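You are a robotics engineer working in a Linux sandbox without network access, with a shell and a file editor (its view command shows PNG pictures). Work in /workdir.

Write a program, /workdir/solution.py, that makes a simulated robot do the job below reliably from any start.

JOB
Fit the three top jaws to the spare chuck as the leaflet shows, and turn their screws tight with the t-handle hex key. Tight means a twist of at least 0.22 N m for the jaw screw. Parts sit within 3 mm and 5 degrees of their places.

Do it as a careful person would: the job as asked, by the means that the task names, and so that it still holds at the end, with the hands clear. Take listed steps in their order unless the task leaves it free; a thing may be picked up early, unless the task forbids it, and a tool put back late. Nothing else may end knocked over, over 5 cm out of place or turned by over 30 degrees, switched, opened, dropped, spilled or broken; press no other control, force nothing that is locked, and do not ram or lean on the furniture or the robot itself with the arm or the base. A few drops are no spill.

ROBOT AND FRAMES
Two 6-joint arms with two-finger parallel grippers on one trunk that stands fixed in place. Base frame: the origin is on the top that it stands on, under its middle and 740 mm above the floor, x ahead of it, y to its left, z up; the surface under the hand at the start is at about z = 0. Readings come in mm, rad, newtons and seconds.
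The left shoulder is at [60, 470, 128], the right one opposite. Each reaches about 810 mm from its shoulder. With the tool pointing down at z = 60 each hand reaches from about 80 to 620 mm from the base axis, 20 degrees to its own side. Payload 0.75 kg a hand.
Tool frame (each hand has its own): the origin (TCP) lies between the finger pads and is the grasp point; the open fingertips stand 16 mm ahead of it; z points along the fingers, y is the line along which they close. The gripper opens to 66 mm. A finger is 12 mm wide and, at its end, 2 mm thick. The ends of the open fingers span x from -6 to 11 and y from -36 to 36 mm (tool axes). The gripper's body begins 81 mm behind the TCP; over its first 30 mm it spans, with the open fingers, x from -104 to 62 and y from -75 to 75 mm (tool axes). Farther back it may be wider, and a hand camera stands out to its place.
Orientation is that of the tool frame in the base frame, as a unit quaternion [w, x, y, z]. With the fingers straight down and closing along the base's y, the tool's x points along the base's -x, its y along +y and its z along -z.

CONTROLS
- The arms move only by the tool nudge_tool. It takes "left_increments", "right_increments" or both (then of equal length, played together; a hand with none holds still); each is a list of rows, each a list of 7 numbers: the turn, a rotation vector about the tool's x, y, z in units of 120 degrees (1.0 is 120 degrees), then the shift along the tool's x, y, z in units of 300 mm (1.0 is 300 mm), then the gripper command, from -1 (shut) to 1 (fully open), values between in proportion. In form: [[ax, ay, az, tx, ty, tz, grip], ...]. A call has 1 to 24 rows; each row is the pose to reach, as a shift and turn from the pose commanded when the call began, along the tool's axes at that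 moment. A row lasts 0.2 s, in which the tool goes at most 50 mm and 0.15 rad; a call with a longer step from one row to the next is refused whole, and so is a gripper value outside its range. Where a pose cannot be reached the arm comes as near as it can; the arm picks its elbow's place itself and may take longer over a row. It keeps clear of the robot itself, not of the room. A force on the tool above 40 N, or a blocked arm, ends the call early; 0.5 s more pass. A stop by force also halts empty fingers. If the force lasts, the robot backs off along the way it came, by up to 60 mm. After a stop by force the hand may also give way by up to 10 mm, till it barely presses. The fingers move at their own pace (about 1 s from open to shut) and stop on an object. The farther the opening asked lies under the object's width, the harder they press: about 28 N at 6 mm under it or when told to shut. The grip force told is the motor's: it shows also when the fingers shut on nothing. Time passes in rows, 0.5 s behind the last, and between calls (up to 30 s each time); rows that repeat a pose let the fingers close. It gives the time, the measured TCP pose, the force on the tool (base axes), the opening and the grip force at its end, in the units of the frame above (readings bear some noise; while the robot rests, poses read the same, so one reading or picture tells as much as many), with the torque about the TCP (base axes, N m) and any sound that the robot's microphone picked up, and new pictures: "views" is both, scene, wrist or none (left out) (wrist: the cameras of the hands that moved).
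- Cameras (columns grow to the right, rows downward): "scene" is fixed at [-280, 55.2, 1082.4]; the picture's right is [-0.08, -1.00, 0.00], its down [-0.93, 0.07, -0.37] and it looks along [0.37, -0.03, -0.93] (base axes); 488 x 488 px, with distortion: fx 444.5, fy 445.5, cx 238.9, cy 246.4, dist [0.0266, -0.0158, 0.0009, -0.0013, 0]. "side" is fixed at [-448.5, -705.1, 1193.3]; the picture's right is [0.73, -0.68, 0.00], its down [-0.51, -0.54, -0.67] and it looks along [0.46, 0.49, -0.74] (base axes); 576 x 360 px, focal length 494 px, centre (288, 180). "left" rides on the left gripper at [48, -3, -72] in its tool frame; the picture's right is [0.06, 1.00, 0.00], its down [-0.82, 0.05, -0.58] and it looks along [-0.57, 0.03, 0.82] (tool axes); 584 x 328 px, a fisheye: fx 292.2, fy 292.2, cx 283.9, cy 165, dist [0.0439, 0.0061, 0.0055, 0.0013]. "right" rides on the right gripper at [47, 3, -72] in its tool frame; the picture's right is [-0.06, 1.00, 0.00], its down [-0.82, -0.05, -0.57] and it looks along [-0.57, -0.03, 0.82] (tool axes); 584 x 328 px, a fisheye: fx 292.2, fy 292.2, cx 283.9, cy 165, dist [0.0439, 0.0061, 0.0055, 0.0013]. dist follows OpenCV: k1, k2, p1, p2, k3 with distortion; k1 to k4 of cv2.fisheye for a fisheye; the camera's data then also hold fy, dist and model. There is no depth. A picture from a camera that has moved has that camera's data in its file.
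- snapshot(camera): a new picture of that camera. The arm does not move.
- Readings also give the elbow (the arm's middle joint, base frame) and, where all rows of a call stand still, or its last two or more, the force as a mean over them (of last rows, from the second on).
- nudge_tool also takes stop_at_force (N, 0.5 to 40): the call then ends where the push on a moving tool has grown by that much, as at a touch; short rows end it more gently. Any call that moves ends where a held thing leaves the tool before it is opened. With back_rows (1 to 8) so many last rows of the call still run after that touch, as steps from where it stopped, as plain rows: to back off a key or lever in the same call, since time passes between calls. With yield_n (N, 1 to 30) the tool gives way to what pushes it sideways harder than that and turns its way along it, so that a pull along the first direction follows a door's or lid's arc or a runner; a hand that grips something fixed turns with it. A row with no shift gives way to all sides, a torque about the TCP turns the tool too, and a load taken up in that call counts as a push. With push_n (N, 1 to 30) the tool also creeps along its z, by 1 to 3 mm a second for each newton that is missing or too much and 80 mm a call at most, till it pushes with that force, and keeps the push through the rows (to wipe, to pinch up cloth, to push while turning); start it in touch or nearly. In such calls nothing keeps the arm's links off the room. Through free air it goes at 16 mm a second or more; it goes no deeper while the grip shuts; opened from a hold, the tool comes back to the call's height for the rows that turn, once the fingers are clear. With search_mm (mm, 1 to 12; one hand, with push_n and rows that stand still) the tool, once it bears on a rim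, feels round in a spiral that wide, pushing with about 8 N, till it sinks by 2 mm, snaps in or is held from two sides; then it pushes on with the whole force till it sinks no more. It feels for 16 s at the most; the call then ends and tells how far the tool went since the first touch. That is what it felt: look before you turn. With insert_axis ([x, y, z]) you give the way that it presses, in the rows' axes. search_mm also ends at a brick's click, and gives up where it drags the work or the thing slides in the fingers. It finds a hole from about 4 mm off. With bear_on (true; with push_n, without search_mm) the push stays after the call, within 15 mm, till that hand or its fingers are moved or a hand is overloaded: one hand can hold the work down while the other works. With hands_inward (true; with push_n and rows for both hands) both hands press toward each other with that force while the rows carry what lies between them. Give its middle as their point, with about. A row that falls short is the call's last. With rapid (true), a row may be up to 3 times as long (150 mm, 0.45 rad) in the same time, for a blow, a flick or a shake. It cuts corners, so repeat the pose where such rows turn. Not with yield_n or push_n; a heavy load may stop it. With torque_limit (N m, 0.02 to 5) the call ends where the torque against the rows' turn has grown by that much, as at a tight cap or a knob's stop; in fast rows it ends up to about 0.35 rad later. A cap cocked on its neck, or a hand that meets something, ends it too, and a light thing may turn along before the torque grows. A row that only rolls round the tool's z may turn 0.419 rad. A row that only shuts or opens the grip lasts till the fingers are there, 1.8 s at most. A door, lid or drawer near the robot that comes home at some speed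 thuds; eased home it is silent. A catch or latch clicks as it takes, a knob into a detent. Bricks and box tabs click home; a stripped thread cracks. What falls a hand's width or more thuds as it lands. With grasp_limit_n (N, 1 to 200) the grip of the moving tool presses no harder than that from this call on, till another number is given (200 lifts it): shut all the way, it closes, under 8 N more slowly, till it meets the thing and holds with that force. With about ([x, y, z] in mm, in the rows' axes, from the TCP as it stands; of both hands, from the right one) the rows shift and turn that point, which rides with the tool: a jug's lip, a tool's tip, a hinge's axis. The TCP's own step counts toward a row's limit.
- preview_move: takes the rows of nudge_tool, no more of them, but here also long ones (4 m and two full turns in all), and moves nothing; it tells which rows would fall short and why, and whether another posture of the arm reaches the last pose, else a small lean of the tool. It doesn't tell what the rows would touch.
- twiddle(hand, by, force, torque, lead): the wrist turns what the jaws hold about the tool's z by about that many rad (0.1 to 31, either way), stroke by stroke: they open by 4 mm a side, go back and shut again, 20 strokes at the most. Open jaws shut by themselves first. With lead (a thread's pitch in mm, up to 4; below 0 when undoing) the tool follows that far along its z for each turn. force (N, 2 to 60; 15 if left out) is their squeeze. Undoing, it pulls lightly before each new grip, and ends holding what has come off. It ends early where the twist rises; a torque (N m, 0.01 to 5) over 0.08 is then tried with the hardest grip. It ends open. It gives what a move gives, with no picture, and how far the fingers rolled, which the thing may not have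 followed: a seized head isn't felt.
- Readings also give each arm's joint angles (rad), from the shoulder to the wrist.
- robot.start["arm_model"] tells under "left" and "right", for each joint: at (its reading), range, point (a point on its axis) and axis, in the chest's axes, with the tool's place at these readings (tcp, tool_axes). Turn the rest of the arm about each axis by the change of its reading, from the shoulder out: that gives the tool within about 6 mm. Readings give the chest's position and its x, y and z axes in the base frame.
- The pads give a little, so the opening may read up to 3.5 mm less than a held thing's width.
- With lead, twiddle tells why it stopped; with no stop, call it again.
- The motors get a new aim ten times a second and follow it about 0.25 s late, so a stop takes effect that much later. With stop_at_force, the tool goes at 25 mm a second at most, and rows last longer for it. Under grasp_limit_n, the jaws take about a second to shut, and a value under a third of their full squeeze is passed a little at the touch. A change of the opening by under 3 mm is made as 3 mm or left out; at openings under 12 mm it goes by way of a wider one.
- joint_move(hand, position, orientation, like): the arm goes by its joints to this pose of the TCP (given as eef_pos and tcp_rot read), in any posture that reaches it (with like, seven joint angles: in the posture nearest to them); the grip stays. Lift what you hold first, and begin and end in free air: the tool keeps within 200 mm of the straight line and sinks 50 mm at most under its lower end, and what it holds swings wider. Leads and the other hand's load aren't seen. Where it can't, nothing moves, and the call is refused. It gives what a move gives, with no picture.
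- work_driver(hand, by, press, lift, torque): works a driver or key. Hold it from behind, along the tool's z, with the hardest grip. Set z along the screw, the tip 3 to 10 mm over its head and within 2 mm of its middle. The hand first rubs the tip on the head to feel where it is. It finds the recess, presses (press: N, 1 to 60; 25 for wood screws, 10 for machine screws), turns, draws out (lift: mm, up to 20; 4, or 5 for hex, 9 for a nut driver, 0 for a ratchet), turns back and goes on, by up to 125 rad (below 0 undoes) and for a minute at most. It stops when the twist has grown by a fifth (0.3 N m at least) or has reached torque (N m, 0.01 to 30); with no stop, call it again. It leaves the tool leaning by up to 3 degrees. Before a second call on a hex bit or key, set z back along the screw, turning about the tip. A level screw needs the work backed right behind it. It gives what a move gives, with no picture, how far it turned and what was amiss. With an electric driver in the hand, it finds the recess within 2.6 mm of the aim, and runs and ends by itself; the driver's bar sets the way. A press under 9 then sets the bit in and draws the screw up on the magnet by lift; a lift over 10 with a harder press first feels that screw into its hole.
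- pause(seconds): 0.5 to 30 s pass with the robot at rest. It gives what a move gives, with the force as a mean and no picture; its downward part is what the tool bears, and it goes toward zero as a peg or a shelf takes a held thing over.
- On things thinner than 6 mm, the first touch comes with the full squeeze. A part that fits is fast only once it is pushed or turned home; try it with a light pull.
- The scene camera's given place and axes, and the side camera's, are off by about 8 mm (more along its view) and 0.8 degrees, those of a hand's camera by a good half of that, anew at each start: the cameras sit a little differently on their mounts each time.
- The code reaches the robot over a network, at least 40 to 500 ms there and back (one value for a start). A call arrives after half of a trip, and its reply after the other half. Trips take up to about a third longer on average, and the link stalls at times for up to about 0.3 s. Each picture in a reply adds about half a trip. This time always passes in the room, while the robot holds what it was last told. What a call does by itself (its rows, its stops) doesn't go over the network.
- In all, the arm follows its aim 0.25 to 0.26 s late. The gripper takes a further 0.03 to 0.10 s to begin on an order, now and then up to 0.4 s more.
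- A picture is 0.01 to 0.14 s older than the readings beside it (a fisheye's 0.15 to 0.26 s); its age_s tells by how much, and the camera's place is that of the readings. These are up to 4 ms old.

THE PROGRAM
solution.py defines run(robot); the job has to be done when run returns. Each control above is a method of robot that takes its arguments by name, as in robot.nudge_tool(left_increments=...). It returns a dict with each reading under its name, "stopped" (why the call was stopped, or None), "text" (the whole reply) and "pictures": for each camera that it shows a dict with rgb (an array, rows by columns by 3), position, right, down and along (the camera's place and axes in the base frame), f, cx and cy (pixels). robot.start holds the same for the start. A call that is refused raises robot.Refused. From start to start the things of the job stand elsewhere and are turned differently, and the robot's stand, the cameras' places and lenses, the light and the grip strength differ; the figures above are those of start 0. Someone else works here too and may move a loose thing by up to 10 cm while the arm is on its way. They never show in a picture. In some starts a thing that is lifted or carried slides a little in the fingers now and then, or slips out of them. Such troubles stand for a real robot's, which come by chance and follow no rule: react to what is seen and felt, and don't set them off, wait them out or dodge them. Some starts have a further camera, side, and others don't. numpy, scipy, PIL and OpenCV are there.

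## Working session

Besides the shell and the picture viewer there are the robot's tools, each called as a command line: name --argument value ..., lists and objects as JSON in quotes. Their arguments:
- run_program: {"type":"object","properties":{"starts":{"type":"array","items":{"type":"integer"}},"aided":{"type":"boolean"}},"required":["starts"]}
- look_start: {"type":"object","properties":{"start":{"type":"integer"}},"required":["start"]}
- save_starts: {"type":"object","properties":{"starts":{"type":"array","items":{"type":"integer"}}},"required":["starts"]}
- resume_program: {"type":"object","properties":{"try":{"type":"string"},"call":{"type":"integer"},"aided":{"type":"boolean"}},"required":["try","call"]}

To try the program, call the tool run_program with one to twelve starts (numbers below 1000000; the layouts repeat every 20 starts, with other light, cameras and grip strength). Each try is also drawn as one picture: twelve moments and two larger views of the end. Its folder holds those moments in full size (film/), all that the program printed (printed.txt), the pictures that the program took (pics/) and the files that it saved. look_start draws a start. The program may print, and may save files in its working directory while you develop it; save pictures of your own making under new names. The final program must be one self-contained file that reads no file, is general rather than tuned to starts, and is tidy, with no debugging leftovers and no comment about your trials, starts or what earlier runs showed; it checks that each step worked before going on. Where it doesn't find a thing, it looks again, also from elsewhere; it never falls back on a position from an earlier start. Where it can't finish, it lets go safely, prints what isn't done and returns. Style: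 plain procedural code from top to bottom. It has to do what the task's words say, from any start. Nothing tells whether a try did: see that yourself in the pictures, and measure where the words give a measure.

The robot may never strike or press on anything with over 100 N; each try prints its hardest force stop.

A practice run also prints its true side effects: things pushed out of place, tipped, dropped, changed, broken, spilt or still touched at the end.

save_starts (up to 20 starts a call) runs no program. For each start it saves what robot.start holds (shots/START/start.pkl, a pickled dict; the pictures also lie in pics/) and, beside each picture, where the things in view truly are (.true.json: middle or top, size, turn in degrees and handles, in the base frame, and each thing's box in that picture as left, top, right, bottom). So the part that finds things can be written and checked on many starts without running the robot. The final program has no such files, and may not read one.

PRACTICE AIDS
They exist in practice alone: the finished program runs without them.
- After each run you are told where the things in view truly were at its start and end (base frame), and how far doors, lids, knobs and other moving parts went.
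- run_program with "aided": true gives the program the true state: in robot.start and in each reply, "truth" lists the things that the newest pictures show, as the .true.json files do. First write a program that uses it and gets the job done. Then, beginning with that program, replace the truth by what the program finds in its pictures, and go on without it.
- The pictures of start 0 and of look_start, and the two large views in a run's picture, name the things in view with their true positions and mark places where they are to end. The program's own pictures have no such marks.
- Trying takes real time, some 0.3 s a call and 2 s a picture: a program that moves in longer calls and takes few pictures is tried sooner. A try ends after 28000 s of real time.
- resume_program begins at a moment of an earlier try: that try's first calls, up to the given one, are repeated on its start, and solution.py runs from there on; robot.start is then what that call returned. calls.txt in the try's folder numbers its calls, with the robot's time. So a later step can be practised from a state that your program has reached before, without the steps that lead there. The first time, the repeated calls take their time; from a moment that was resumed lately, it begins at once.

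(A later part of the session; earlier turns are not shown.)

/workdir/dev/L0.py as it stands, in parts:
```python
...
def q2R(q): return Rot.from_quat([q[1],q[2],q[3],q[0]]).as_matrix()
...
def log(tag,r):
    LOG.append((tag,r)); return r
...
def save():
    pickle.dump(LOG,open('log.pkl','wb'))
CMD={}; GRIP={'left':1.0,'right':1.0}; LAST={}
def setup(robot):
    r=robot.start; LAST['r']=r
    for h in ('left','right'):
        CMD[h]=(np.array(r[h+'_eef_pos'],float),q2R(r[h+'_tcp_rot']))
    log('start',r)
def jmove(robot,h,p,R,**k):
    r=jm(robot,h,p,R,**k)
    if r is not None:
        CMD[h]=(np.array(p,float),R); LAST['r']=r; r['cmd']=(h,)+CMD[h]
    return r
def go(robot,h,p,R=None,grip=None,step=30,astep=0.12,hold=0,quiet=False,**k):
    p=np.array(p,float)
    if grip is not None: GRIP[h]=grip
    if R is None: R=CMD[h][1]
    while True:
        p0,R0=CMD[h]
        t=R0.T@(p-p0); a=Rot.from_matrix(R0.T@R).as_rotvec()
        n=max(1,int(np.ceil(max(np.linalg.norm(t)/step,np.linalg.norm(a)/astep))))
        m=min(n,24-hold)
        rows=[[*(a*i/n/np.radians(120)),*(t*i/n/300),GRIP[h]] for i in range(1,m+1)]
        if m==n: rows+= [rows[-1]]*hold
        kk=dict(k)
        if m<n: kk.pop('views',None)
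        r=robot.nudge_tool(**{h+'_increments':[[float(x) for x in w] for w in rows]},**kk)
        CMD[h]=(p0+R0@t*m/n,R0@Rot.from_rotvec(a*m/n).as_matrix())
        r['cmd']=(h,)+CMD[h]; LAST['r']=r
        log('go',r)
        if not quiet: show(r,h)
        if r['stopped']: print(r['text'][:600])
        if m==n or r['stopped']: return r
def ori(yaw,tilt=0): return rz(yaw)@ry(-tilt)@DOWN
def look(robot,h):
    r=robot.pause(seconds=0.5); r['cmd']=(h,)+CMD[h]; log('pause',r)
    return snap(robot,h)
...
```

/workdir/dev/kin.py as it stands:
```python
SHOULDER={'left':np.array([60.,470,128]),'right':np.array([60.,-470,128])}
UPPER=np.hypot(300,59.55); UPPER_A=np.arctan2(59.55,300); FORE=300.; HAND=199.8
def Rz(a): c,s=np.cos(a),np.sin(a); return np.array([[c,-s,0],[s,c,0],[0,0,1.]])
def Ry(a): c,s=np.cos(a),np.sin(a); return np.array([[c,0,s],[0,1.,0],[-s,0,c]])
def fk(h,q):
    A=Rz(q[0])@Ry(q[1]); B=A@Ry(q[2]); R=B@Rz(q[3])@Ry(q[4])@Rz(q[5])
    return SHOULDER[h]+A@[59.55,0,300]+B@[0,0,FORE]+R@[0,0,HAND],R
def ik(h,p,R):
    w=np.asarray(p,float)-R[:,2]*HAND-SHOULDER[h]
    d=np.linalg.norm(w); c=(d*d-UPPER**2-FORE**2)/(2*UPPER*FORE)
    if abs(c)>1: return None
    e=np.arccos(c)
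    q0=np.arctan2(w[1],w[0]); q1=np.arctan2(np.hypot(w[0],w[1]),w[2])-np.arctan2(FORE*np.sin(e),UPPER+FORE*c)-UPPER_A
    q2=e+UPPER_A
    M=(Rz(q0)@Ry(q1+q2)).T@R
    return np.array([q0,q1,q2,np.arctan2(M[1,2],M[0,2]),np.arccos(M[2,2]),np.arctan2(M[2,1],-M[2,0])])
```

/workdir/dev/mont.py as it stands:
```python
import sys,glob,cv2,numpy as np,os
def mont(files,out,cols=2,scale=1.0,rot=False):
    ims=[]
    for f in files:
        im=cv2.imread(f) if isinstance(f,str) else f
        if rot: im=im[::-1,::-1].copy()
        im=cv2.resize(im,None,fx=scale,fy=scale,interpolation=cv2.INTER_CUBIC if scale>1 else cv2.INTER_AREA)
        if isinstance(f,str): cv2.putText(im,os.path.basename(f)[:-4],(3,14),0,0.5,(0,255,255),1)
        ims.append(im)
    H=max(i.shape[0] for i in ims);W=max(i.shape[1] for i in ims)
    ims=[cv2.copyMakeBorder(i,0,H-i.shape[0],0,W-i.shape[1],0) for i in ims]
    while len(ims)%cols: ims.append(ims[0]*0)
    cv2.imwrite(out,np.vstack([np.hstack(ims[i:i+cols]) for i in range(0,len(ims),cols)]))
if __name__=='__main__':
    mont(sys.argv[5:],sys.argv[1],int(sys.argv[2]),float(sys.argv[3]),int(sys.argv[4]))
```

View /workdir/v/a.png

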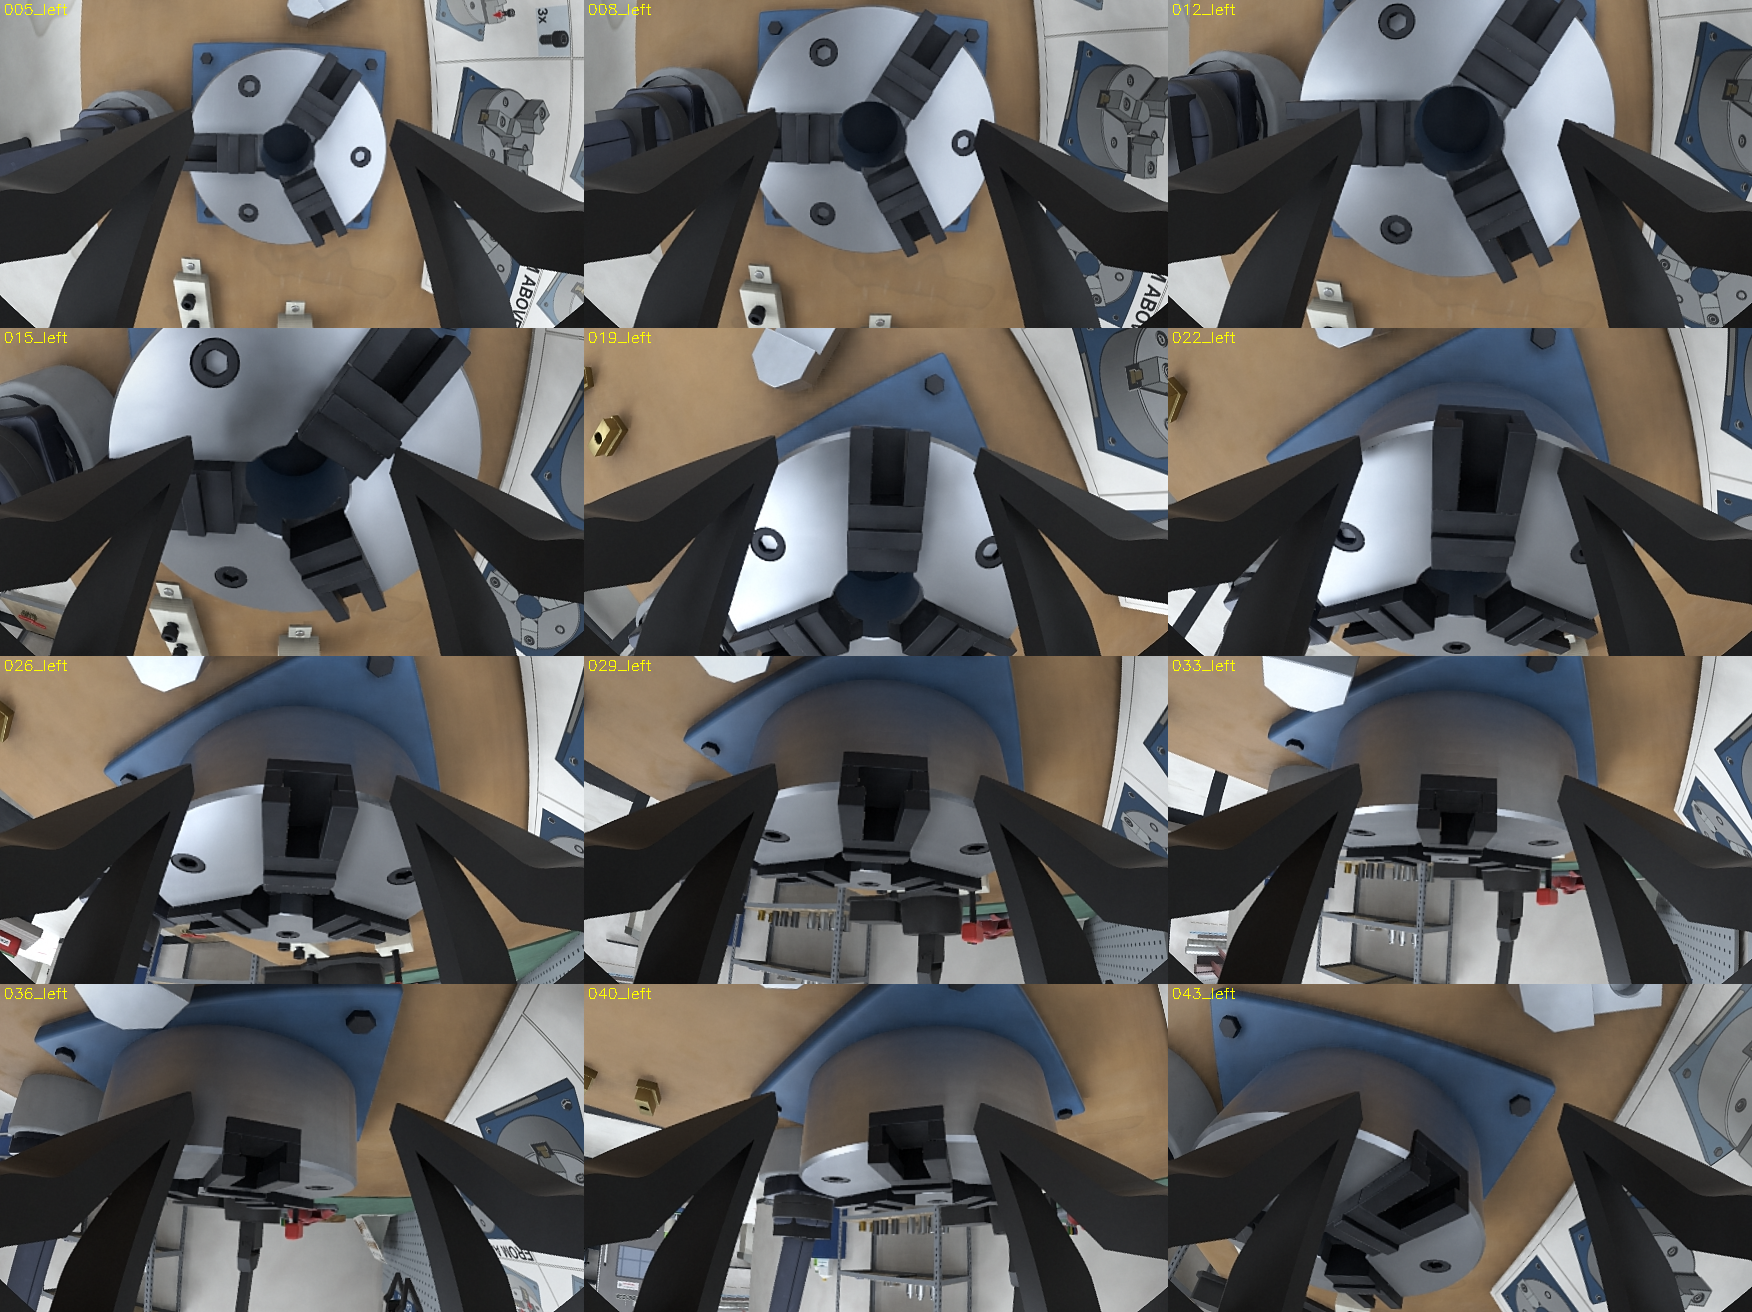

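```bash
cd /workdir; cat > dev/zoom.py <<'EOF'
import cv2,numpy as np
def crop(im,b,s=6,g=0.5,grid=True):
    if isinstance(im,str): im=cv2.imread(im)
    c=im[b[1]:b[3],b[0]:b[2]]
    c=(255*(c/255.)**g).astype(np.uint8)
    c=cv2.resize(c,None,fx=s,fy=s,interpolation=cv2.INTER_CUBIC)
    if grid:
        for x in range(-(-b[0]//10)*10,b[2],10):
            X=int((x-b[0]+.5)*s); cv2.line(c,(X,0),(X,6),(0,255,255),1)
            if x%20==0: cv2.putText(c,str(x),(X-12,18),0,0.4,(0,255,255),1)
        for y in range(-(-b[1]//10)*10,b[3],10):
            Y=int((y-b[1]+.5)*s); cv2.line(c,(0,Y),(6,Y),(0,255,255),1)
            if y%20==0: cv2.putText(c,str(y),(8,Y+4),0,0.4,(0,255,255),1)
    return c
EOF
python3 -c "
import sys;sys.path.insert(0,'dev')
from zoom import *
from mont import mont
P='runs/004_start8/pics/'
mont([crop(P+'026_left.png',(245,90,375,260),6,0.45),crop(P+'029_left.png',(235,80,365,250),6,0.45),crop(P+'033_left.png',(230,100,360,220),6,0.45),crop(P+'040_left.png',(260,110,390,230),6,0.45)],'v/a.png',2)
"
```

```text
(no output)
```

View /workdir/v/a.png

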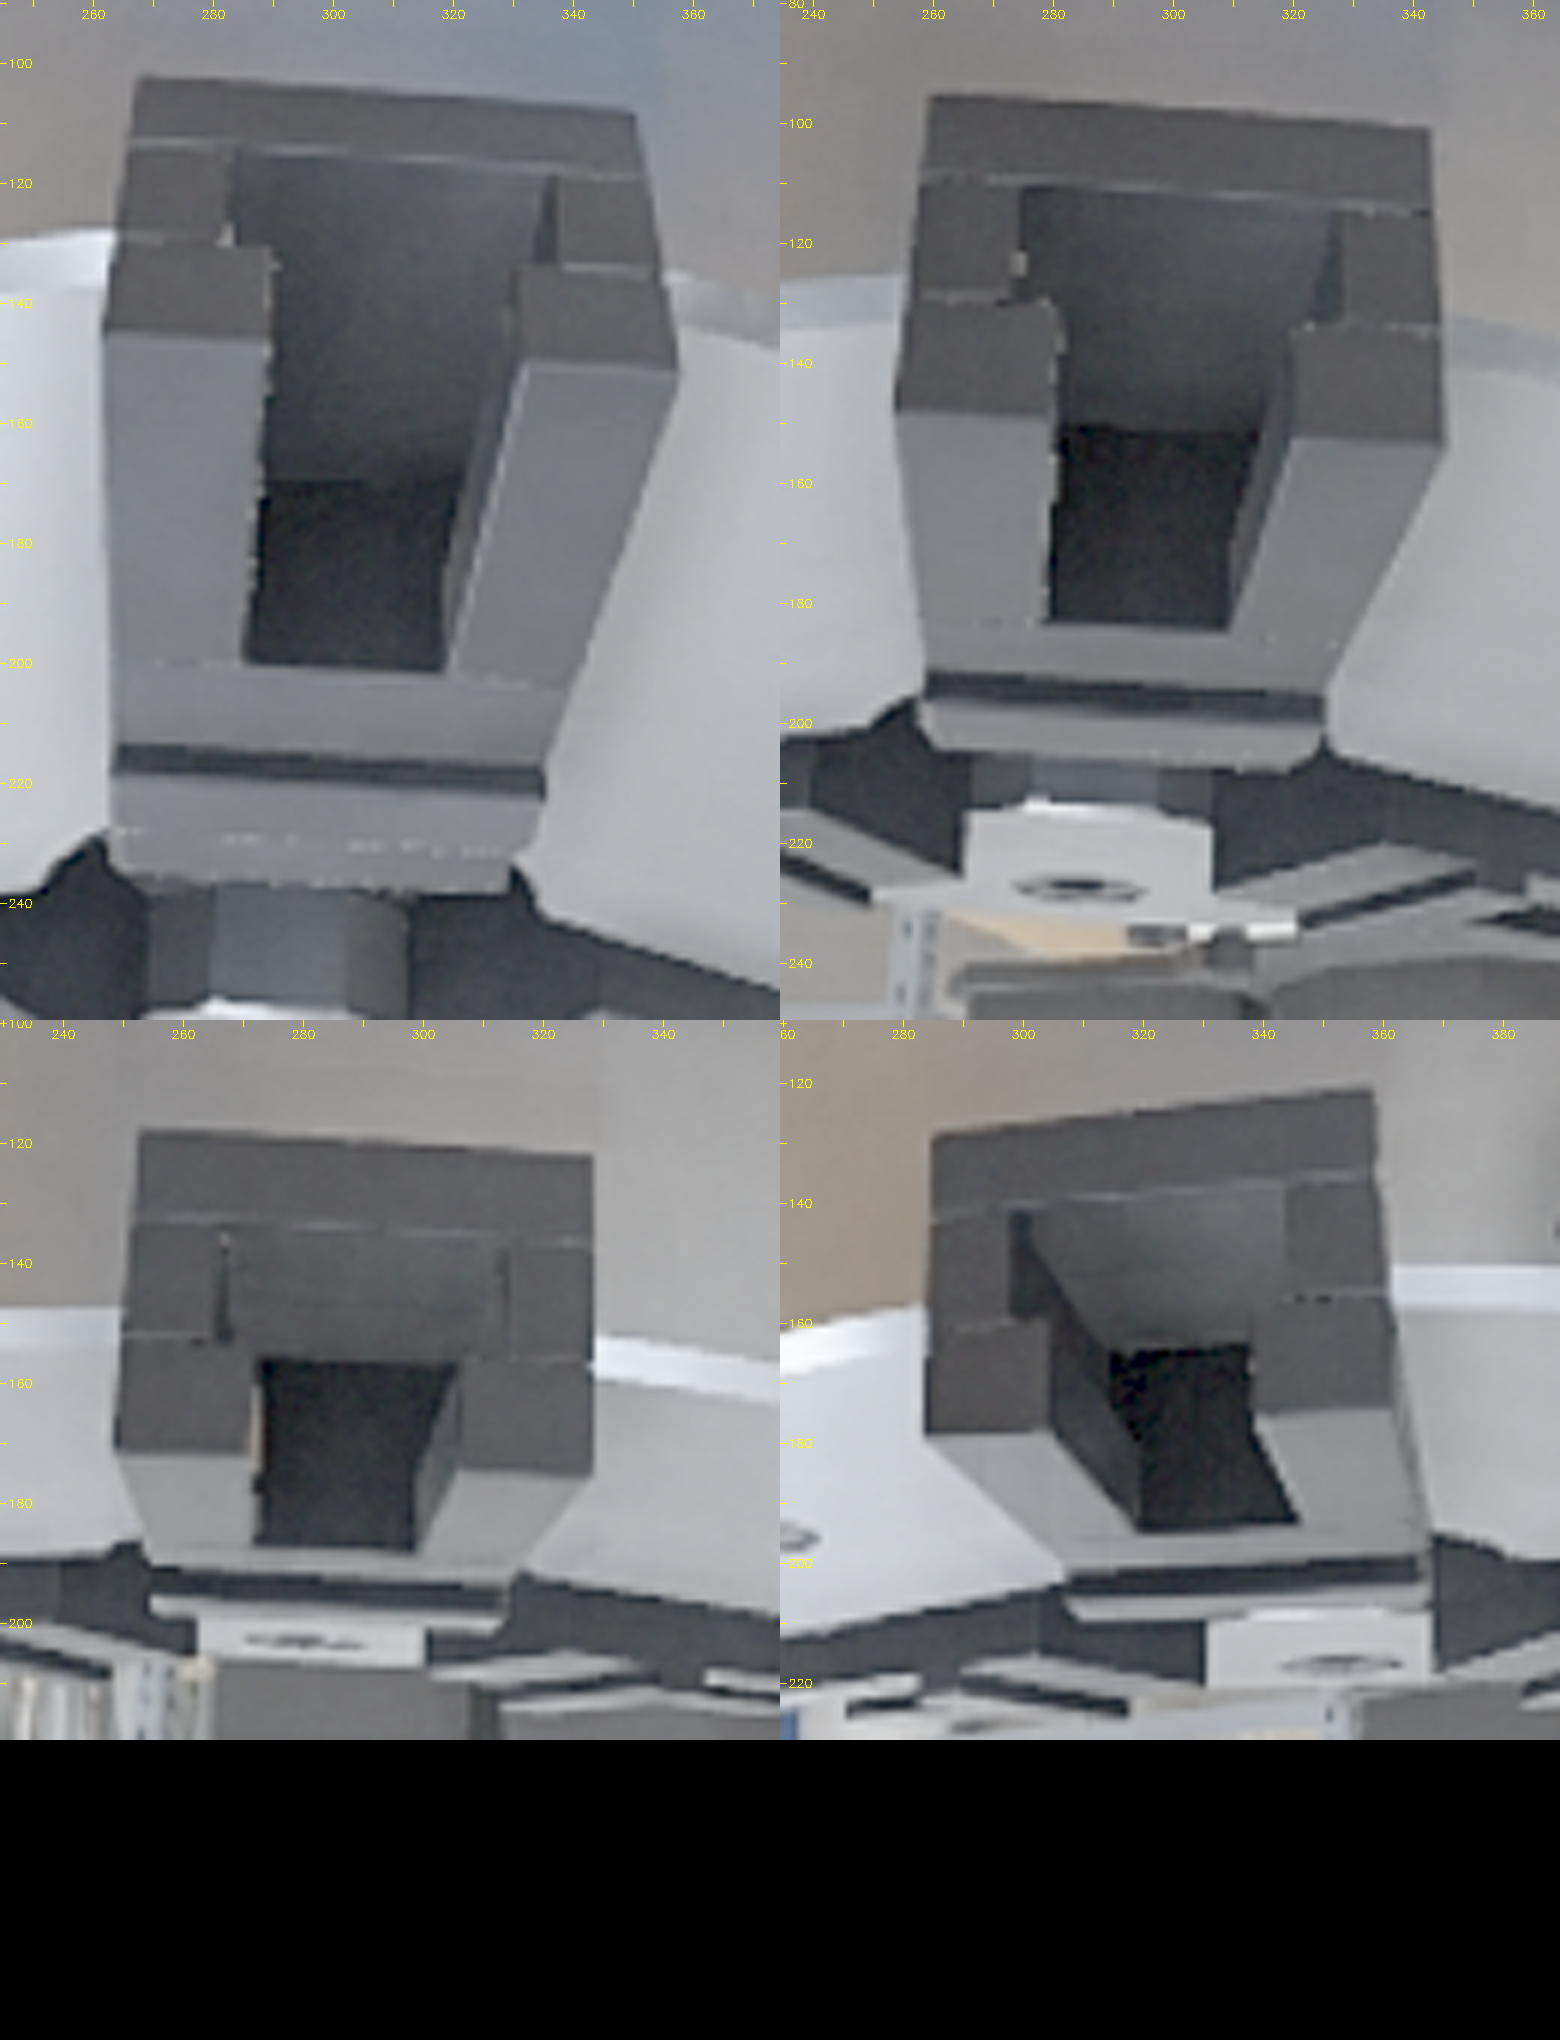

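```bash
cd /workdir; python3 - <<'EOF'
s=open('dev/lib0.py').read()
s=s.replace("""        r['cmd']=(h,)+CMD[h]; LAST['r']=r
        log('go',r)""","""        if r['stopped'] and 'now the measured' in r['stopped']: CMD[h]=pose(r,h)
        r['cmd']=(h,)+CMD[h]; LAST['r']=r
        log('go',r)""")
s=s.replace("        if r['stopped']: print(r['text'][:600])\n","")
s+='''
def pose(r,h): return np.array(r[h+'_eef_pos'],float),q2R(r[h+'_tcp_rot'])
'''
open('dev/lib0.py','w').write(s)
EOF
cat > dev/e3.py <<'EOF'
def run(robot):
    setup(robot)
    L='left'
    jmove(robot,L,[220,200,220],ori(-90))
    go(robot,L,[165,20,160],ori(-90,-15))
    q=ik(L,*CMD[L])
    for j,st in ((0,0.1),(1,0.25),(2,0.2),(3,0.3),(4,0.3),(5,0.3)):
        for s,n in ((1,10),(-1,20),(1,10)):
            for i in range(n):
                q[j]+=np.radians(s*st); r=go(robot,L,*fk(L,q),quiet=True); r['j']=j
                if i%5==4: look(robot,L)
    def v(p,y,t,h=L):
        go(robot,h,p,ori(y,t)); look(robot,h)
    go(robot,L,[248,365,150],ori(-26))
    for a in [([248,365,100],-26,-20),([248,365,80],-26,0),([248,365,80],-70,0),([248,365,80],-116,0),([248,365,80],-160,0),([248,365,80],-190,0),([275,352,70],-190,25),([280,349,60],-190,40),([280,349,100],-190,0),
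              ([248,365,100],-26,0),([248,365,80],20,0),([248,365,80],64,0),([235,338,80],64,20),([235,338,100],64,0),([248,365,100],-100,0),([255,380,65],-116,30),([255,380,100],-116,0)]:
        v(*a)
    go(robot,L,[150,280,150],ori(-60))
    go(robot,L,[4,232,100],ori(-90))
    for a in [([4,232,60],-108,-20),([4,232,50],-108,0),([4,232,50],-150,10),([4,232,50],-198,0),([10,230,50],-198,20),([20,227,50],-198,38),([4,232,60],-198,0),([4,232,60],-60,0),([4,232,50],-18,0),([4,232,150],-18,0)]:
        v(*a)
    save()
EOF
cat dev/lib0.py dev/kin.py dev/e3.py > solution.py; cat dev/lib0.py dev/kin.py > dev/L0.py
```

```text
(no output)
```

run_program --starts '[8]'

```text
start 8: the program ran to its end; ended at 387 s after 422 calls; force stops 0; side effects: none; picture: runs/005_start8/film.png
truly, at the start (base frame, mm): t-nut middle [15.0, 172.0, 9.0], turned 12.0 degrees; top jaw middle [185.0, 137.0, 20.0], turned 33.0 degrees; t-nut middle [4.0, 232.0, 9.0], turned -18.0 degrees; top jaw middle [177.0, 238.0, 20.0], turned -30.0 degrees; t-nut middle [55.0, 306.0, 9.0], turned -3.0 degrees; top jaw middle [248.0, 365.0, 20.0], turned -26.0 degrees; jaw screw middle [50.0, -195.0, 21.0], turned -90.0 degrees; jaw screw middle [50.0, -240.0, 21.0], turned -90.0 degrees; jaw screw middle [50.0, -285.0, 21.0], turned -90.0 degrees; t-handle hex key middle [180.0, -250.0, 57.0], turned -90.0 degrees
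truly, at the end (base frame, mm): t-nut middle [15.0, 172.0, 9.0], turned 12.0 degrees; top jaw middle [185.0, 137.0, 20.0], turned 33.0 degrees; t-nut middle [4.0, 232.0, 9.0], turned -18.0 degrees; top jaw middle [177.0, 238.0, 20.0], turned -30.0 degrees; t-nut middle [55.0, 306.0, 9.0], turned -3.0 degrees; top jaw middle [248.0, 365.0, 20.0], turned -26.0 degrees; jaw screw middle [50.0, -195.0, 21.0], turned -90.0 degrees; jaw screw middle [50.0, -240.0, 21.0], turned -90.0 degrees; jaw screw middle [50.0, -285.0, 21.0], turned -90.0 degrees; t-handle hex key middle [180.0, -250.0, 57.0], turned -90.0 degrees
left [247.2, 367.6, 79.7] [ 0.1  0.2 63.5] F [-1.5, -0.1, 1.7] w 66.0 0.0 None [0.499, -0.344, 0.0, 2.442, 0.003, 1.047, 1.606]
   331.0 left [232.4, 342.5, 77.7] [ 11.5 -17.3  63.2] F [-0.7, 3.6, -1.6] w 66.0 0.1 None [0.918, -0.23, 0.0, 2.395, -0.328, 1.164, 2.192]
   333.7 left [231.7, 341.5, 93.1] [ 2.1  0.2 63.7] F [2.0, -1.5, -2.1] w 66.0 0.0 None [0.649, -0.346, 0.0, 2.393, -0.007, 1.126, 1.765]
   340.6 left [247.4, 365.7, 96.0] [ -0.5   1.3 -99.8] F [3.2, -2.6, 0.3] w 66.0 0.1 None [0.508, -0.36, 0.0, 2.395, -0.002, 1.127, -1.234]
   343.7 left [253.4, 381.6, 63.8] [ -29.8  -18.3 -113.1] F [-1.9, -0.8, 0.6] w 66.0 0.1 None [0.003, -0.164, 0.0, 2.445, 0.501, 1.154, -2.299]
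   346.8 left [251.2, 384.0, 91.1] [  -1.9    1.6 -115.8] F [0.6, -0.5, -3.9] w 66.0 0.1 None [0.415, -0.356, 0.0, 2.41, 0.009, 1.124, -1.611]
   350.9 left [149.0, 284.9, 145.3] [  0.6   0.5 -60.1] F [-0.9, 1.0, -4.0] w 66.0 0.1 None [1.126, -0.466, 0.0, 2.3, -0.002, 1.321, 0.077]
   352.8 left [6.9, 238.8, 97.9] [  0.8   0.5 -89.7] F [1.0, 3.8, 0.3] w 66.0 0.1 None [1.796, -0.286, 0.0, 2.325, 0.0, 1.119, 0.232]
   354.3 left [5.5, 237.2, 58.3] [  18.7   13.8 -106.2] F [1.4, 3.2, -0.6] w 66.0 0.0 None [1.817, 0.028, 0.0, 2.189, -0.019, 1.276, -0.049]
   356.9 left [4.4, 235.9, 44.9] [   1.9    1.2 -108.2] F [-1.3, -4.0, -0.9] w 66.0 0.1 None [1.808, -0.148, 0.0, 2.402, -0.005, 0.923, -0.08]
   360.4 left [3.9, 235.5, 44.5] [ -12.    -1.6 -149.5] F [-1.3, -5.5, -0.1] w 66.0 0.0 None [1.695, -0.216, 0.0, 2.482, 0.185, 0.808, -1.045]
   364.1 left [5.5, 237.5, 47.3] [  0.2  -0.5 162.6] F [1.5, 2.5, -0.3] w 66.0 0.0 None [1.799, -0.18, 0.0, 2.423, 0.002, 0.904, -1.648]
   366.8 left [10.0, 235.8, 47.1] [ 27.2  -5.1 159.4] F [-1.3, 3.9, -1.7] w 66.0 0.1 None [1.522, -0.096, 0.0, 2.382, 0.368, 1.021, -2.161]
   369.6 left [19.3, 232.2, 48.2] [ 52.2  -8.7 153.9] F [-1.6, 3.9, 0.4] w 66.0 0.1 None [1.309, 0.066, 0.0, 2.313, 0.569, 1.223, -2.477]
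   372.8 left [4.7, 235.6, 54.4] [  0.7  -2.3 162.3] F [-0.5, -4.8, -1.0] w 66.0 0.1 None [1.794, -0.176, 0.0, 2.389, 0.01, 0.956, -1.663]
   379.1 left [5.2, 236.1, 54.6] [  1.4   0.2 -60.3] F [-0.7, -3.4, -0.5] w 66.0 0.0 None [1.803, -0.18, 0.0, 2.393, -0.002, 0.955, 0.752]
   382.7 left [4.0, 234.0, 51.1] [  0.1   0.  -18.3] F [0.9, 0.2, 2.1] w 66.0 0.0 None [1.805, -0.178, 0.0, 2.407, 0.0, 0.916, 1.484]
   385.6 left [4.1, 236.3, 139.5] [  2.1  -0.1 -18.2] F [0.7, -1.6, -2.2] w 66.0 0.0 None [1.805, -0.321, 0.0, 2.204, 0.002, 1.293, 1.487]
```

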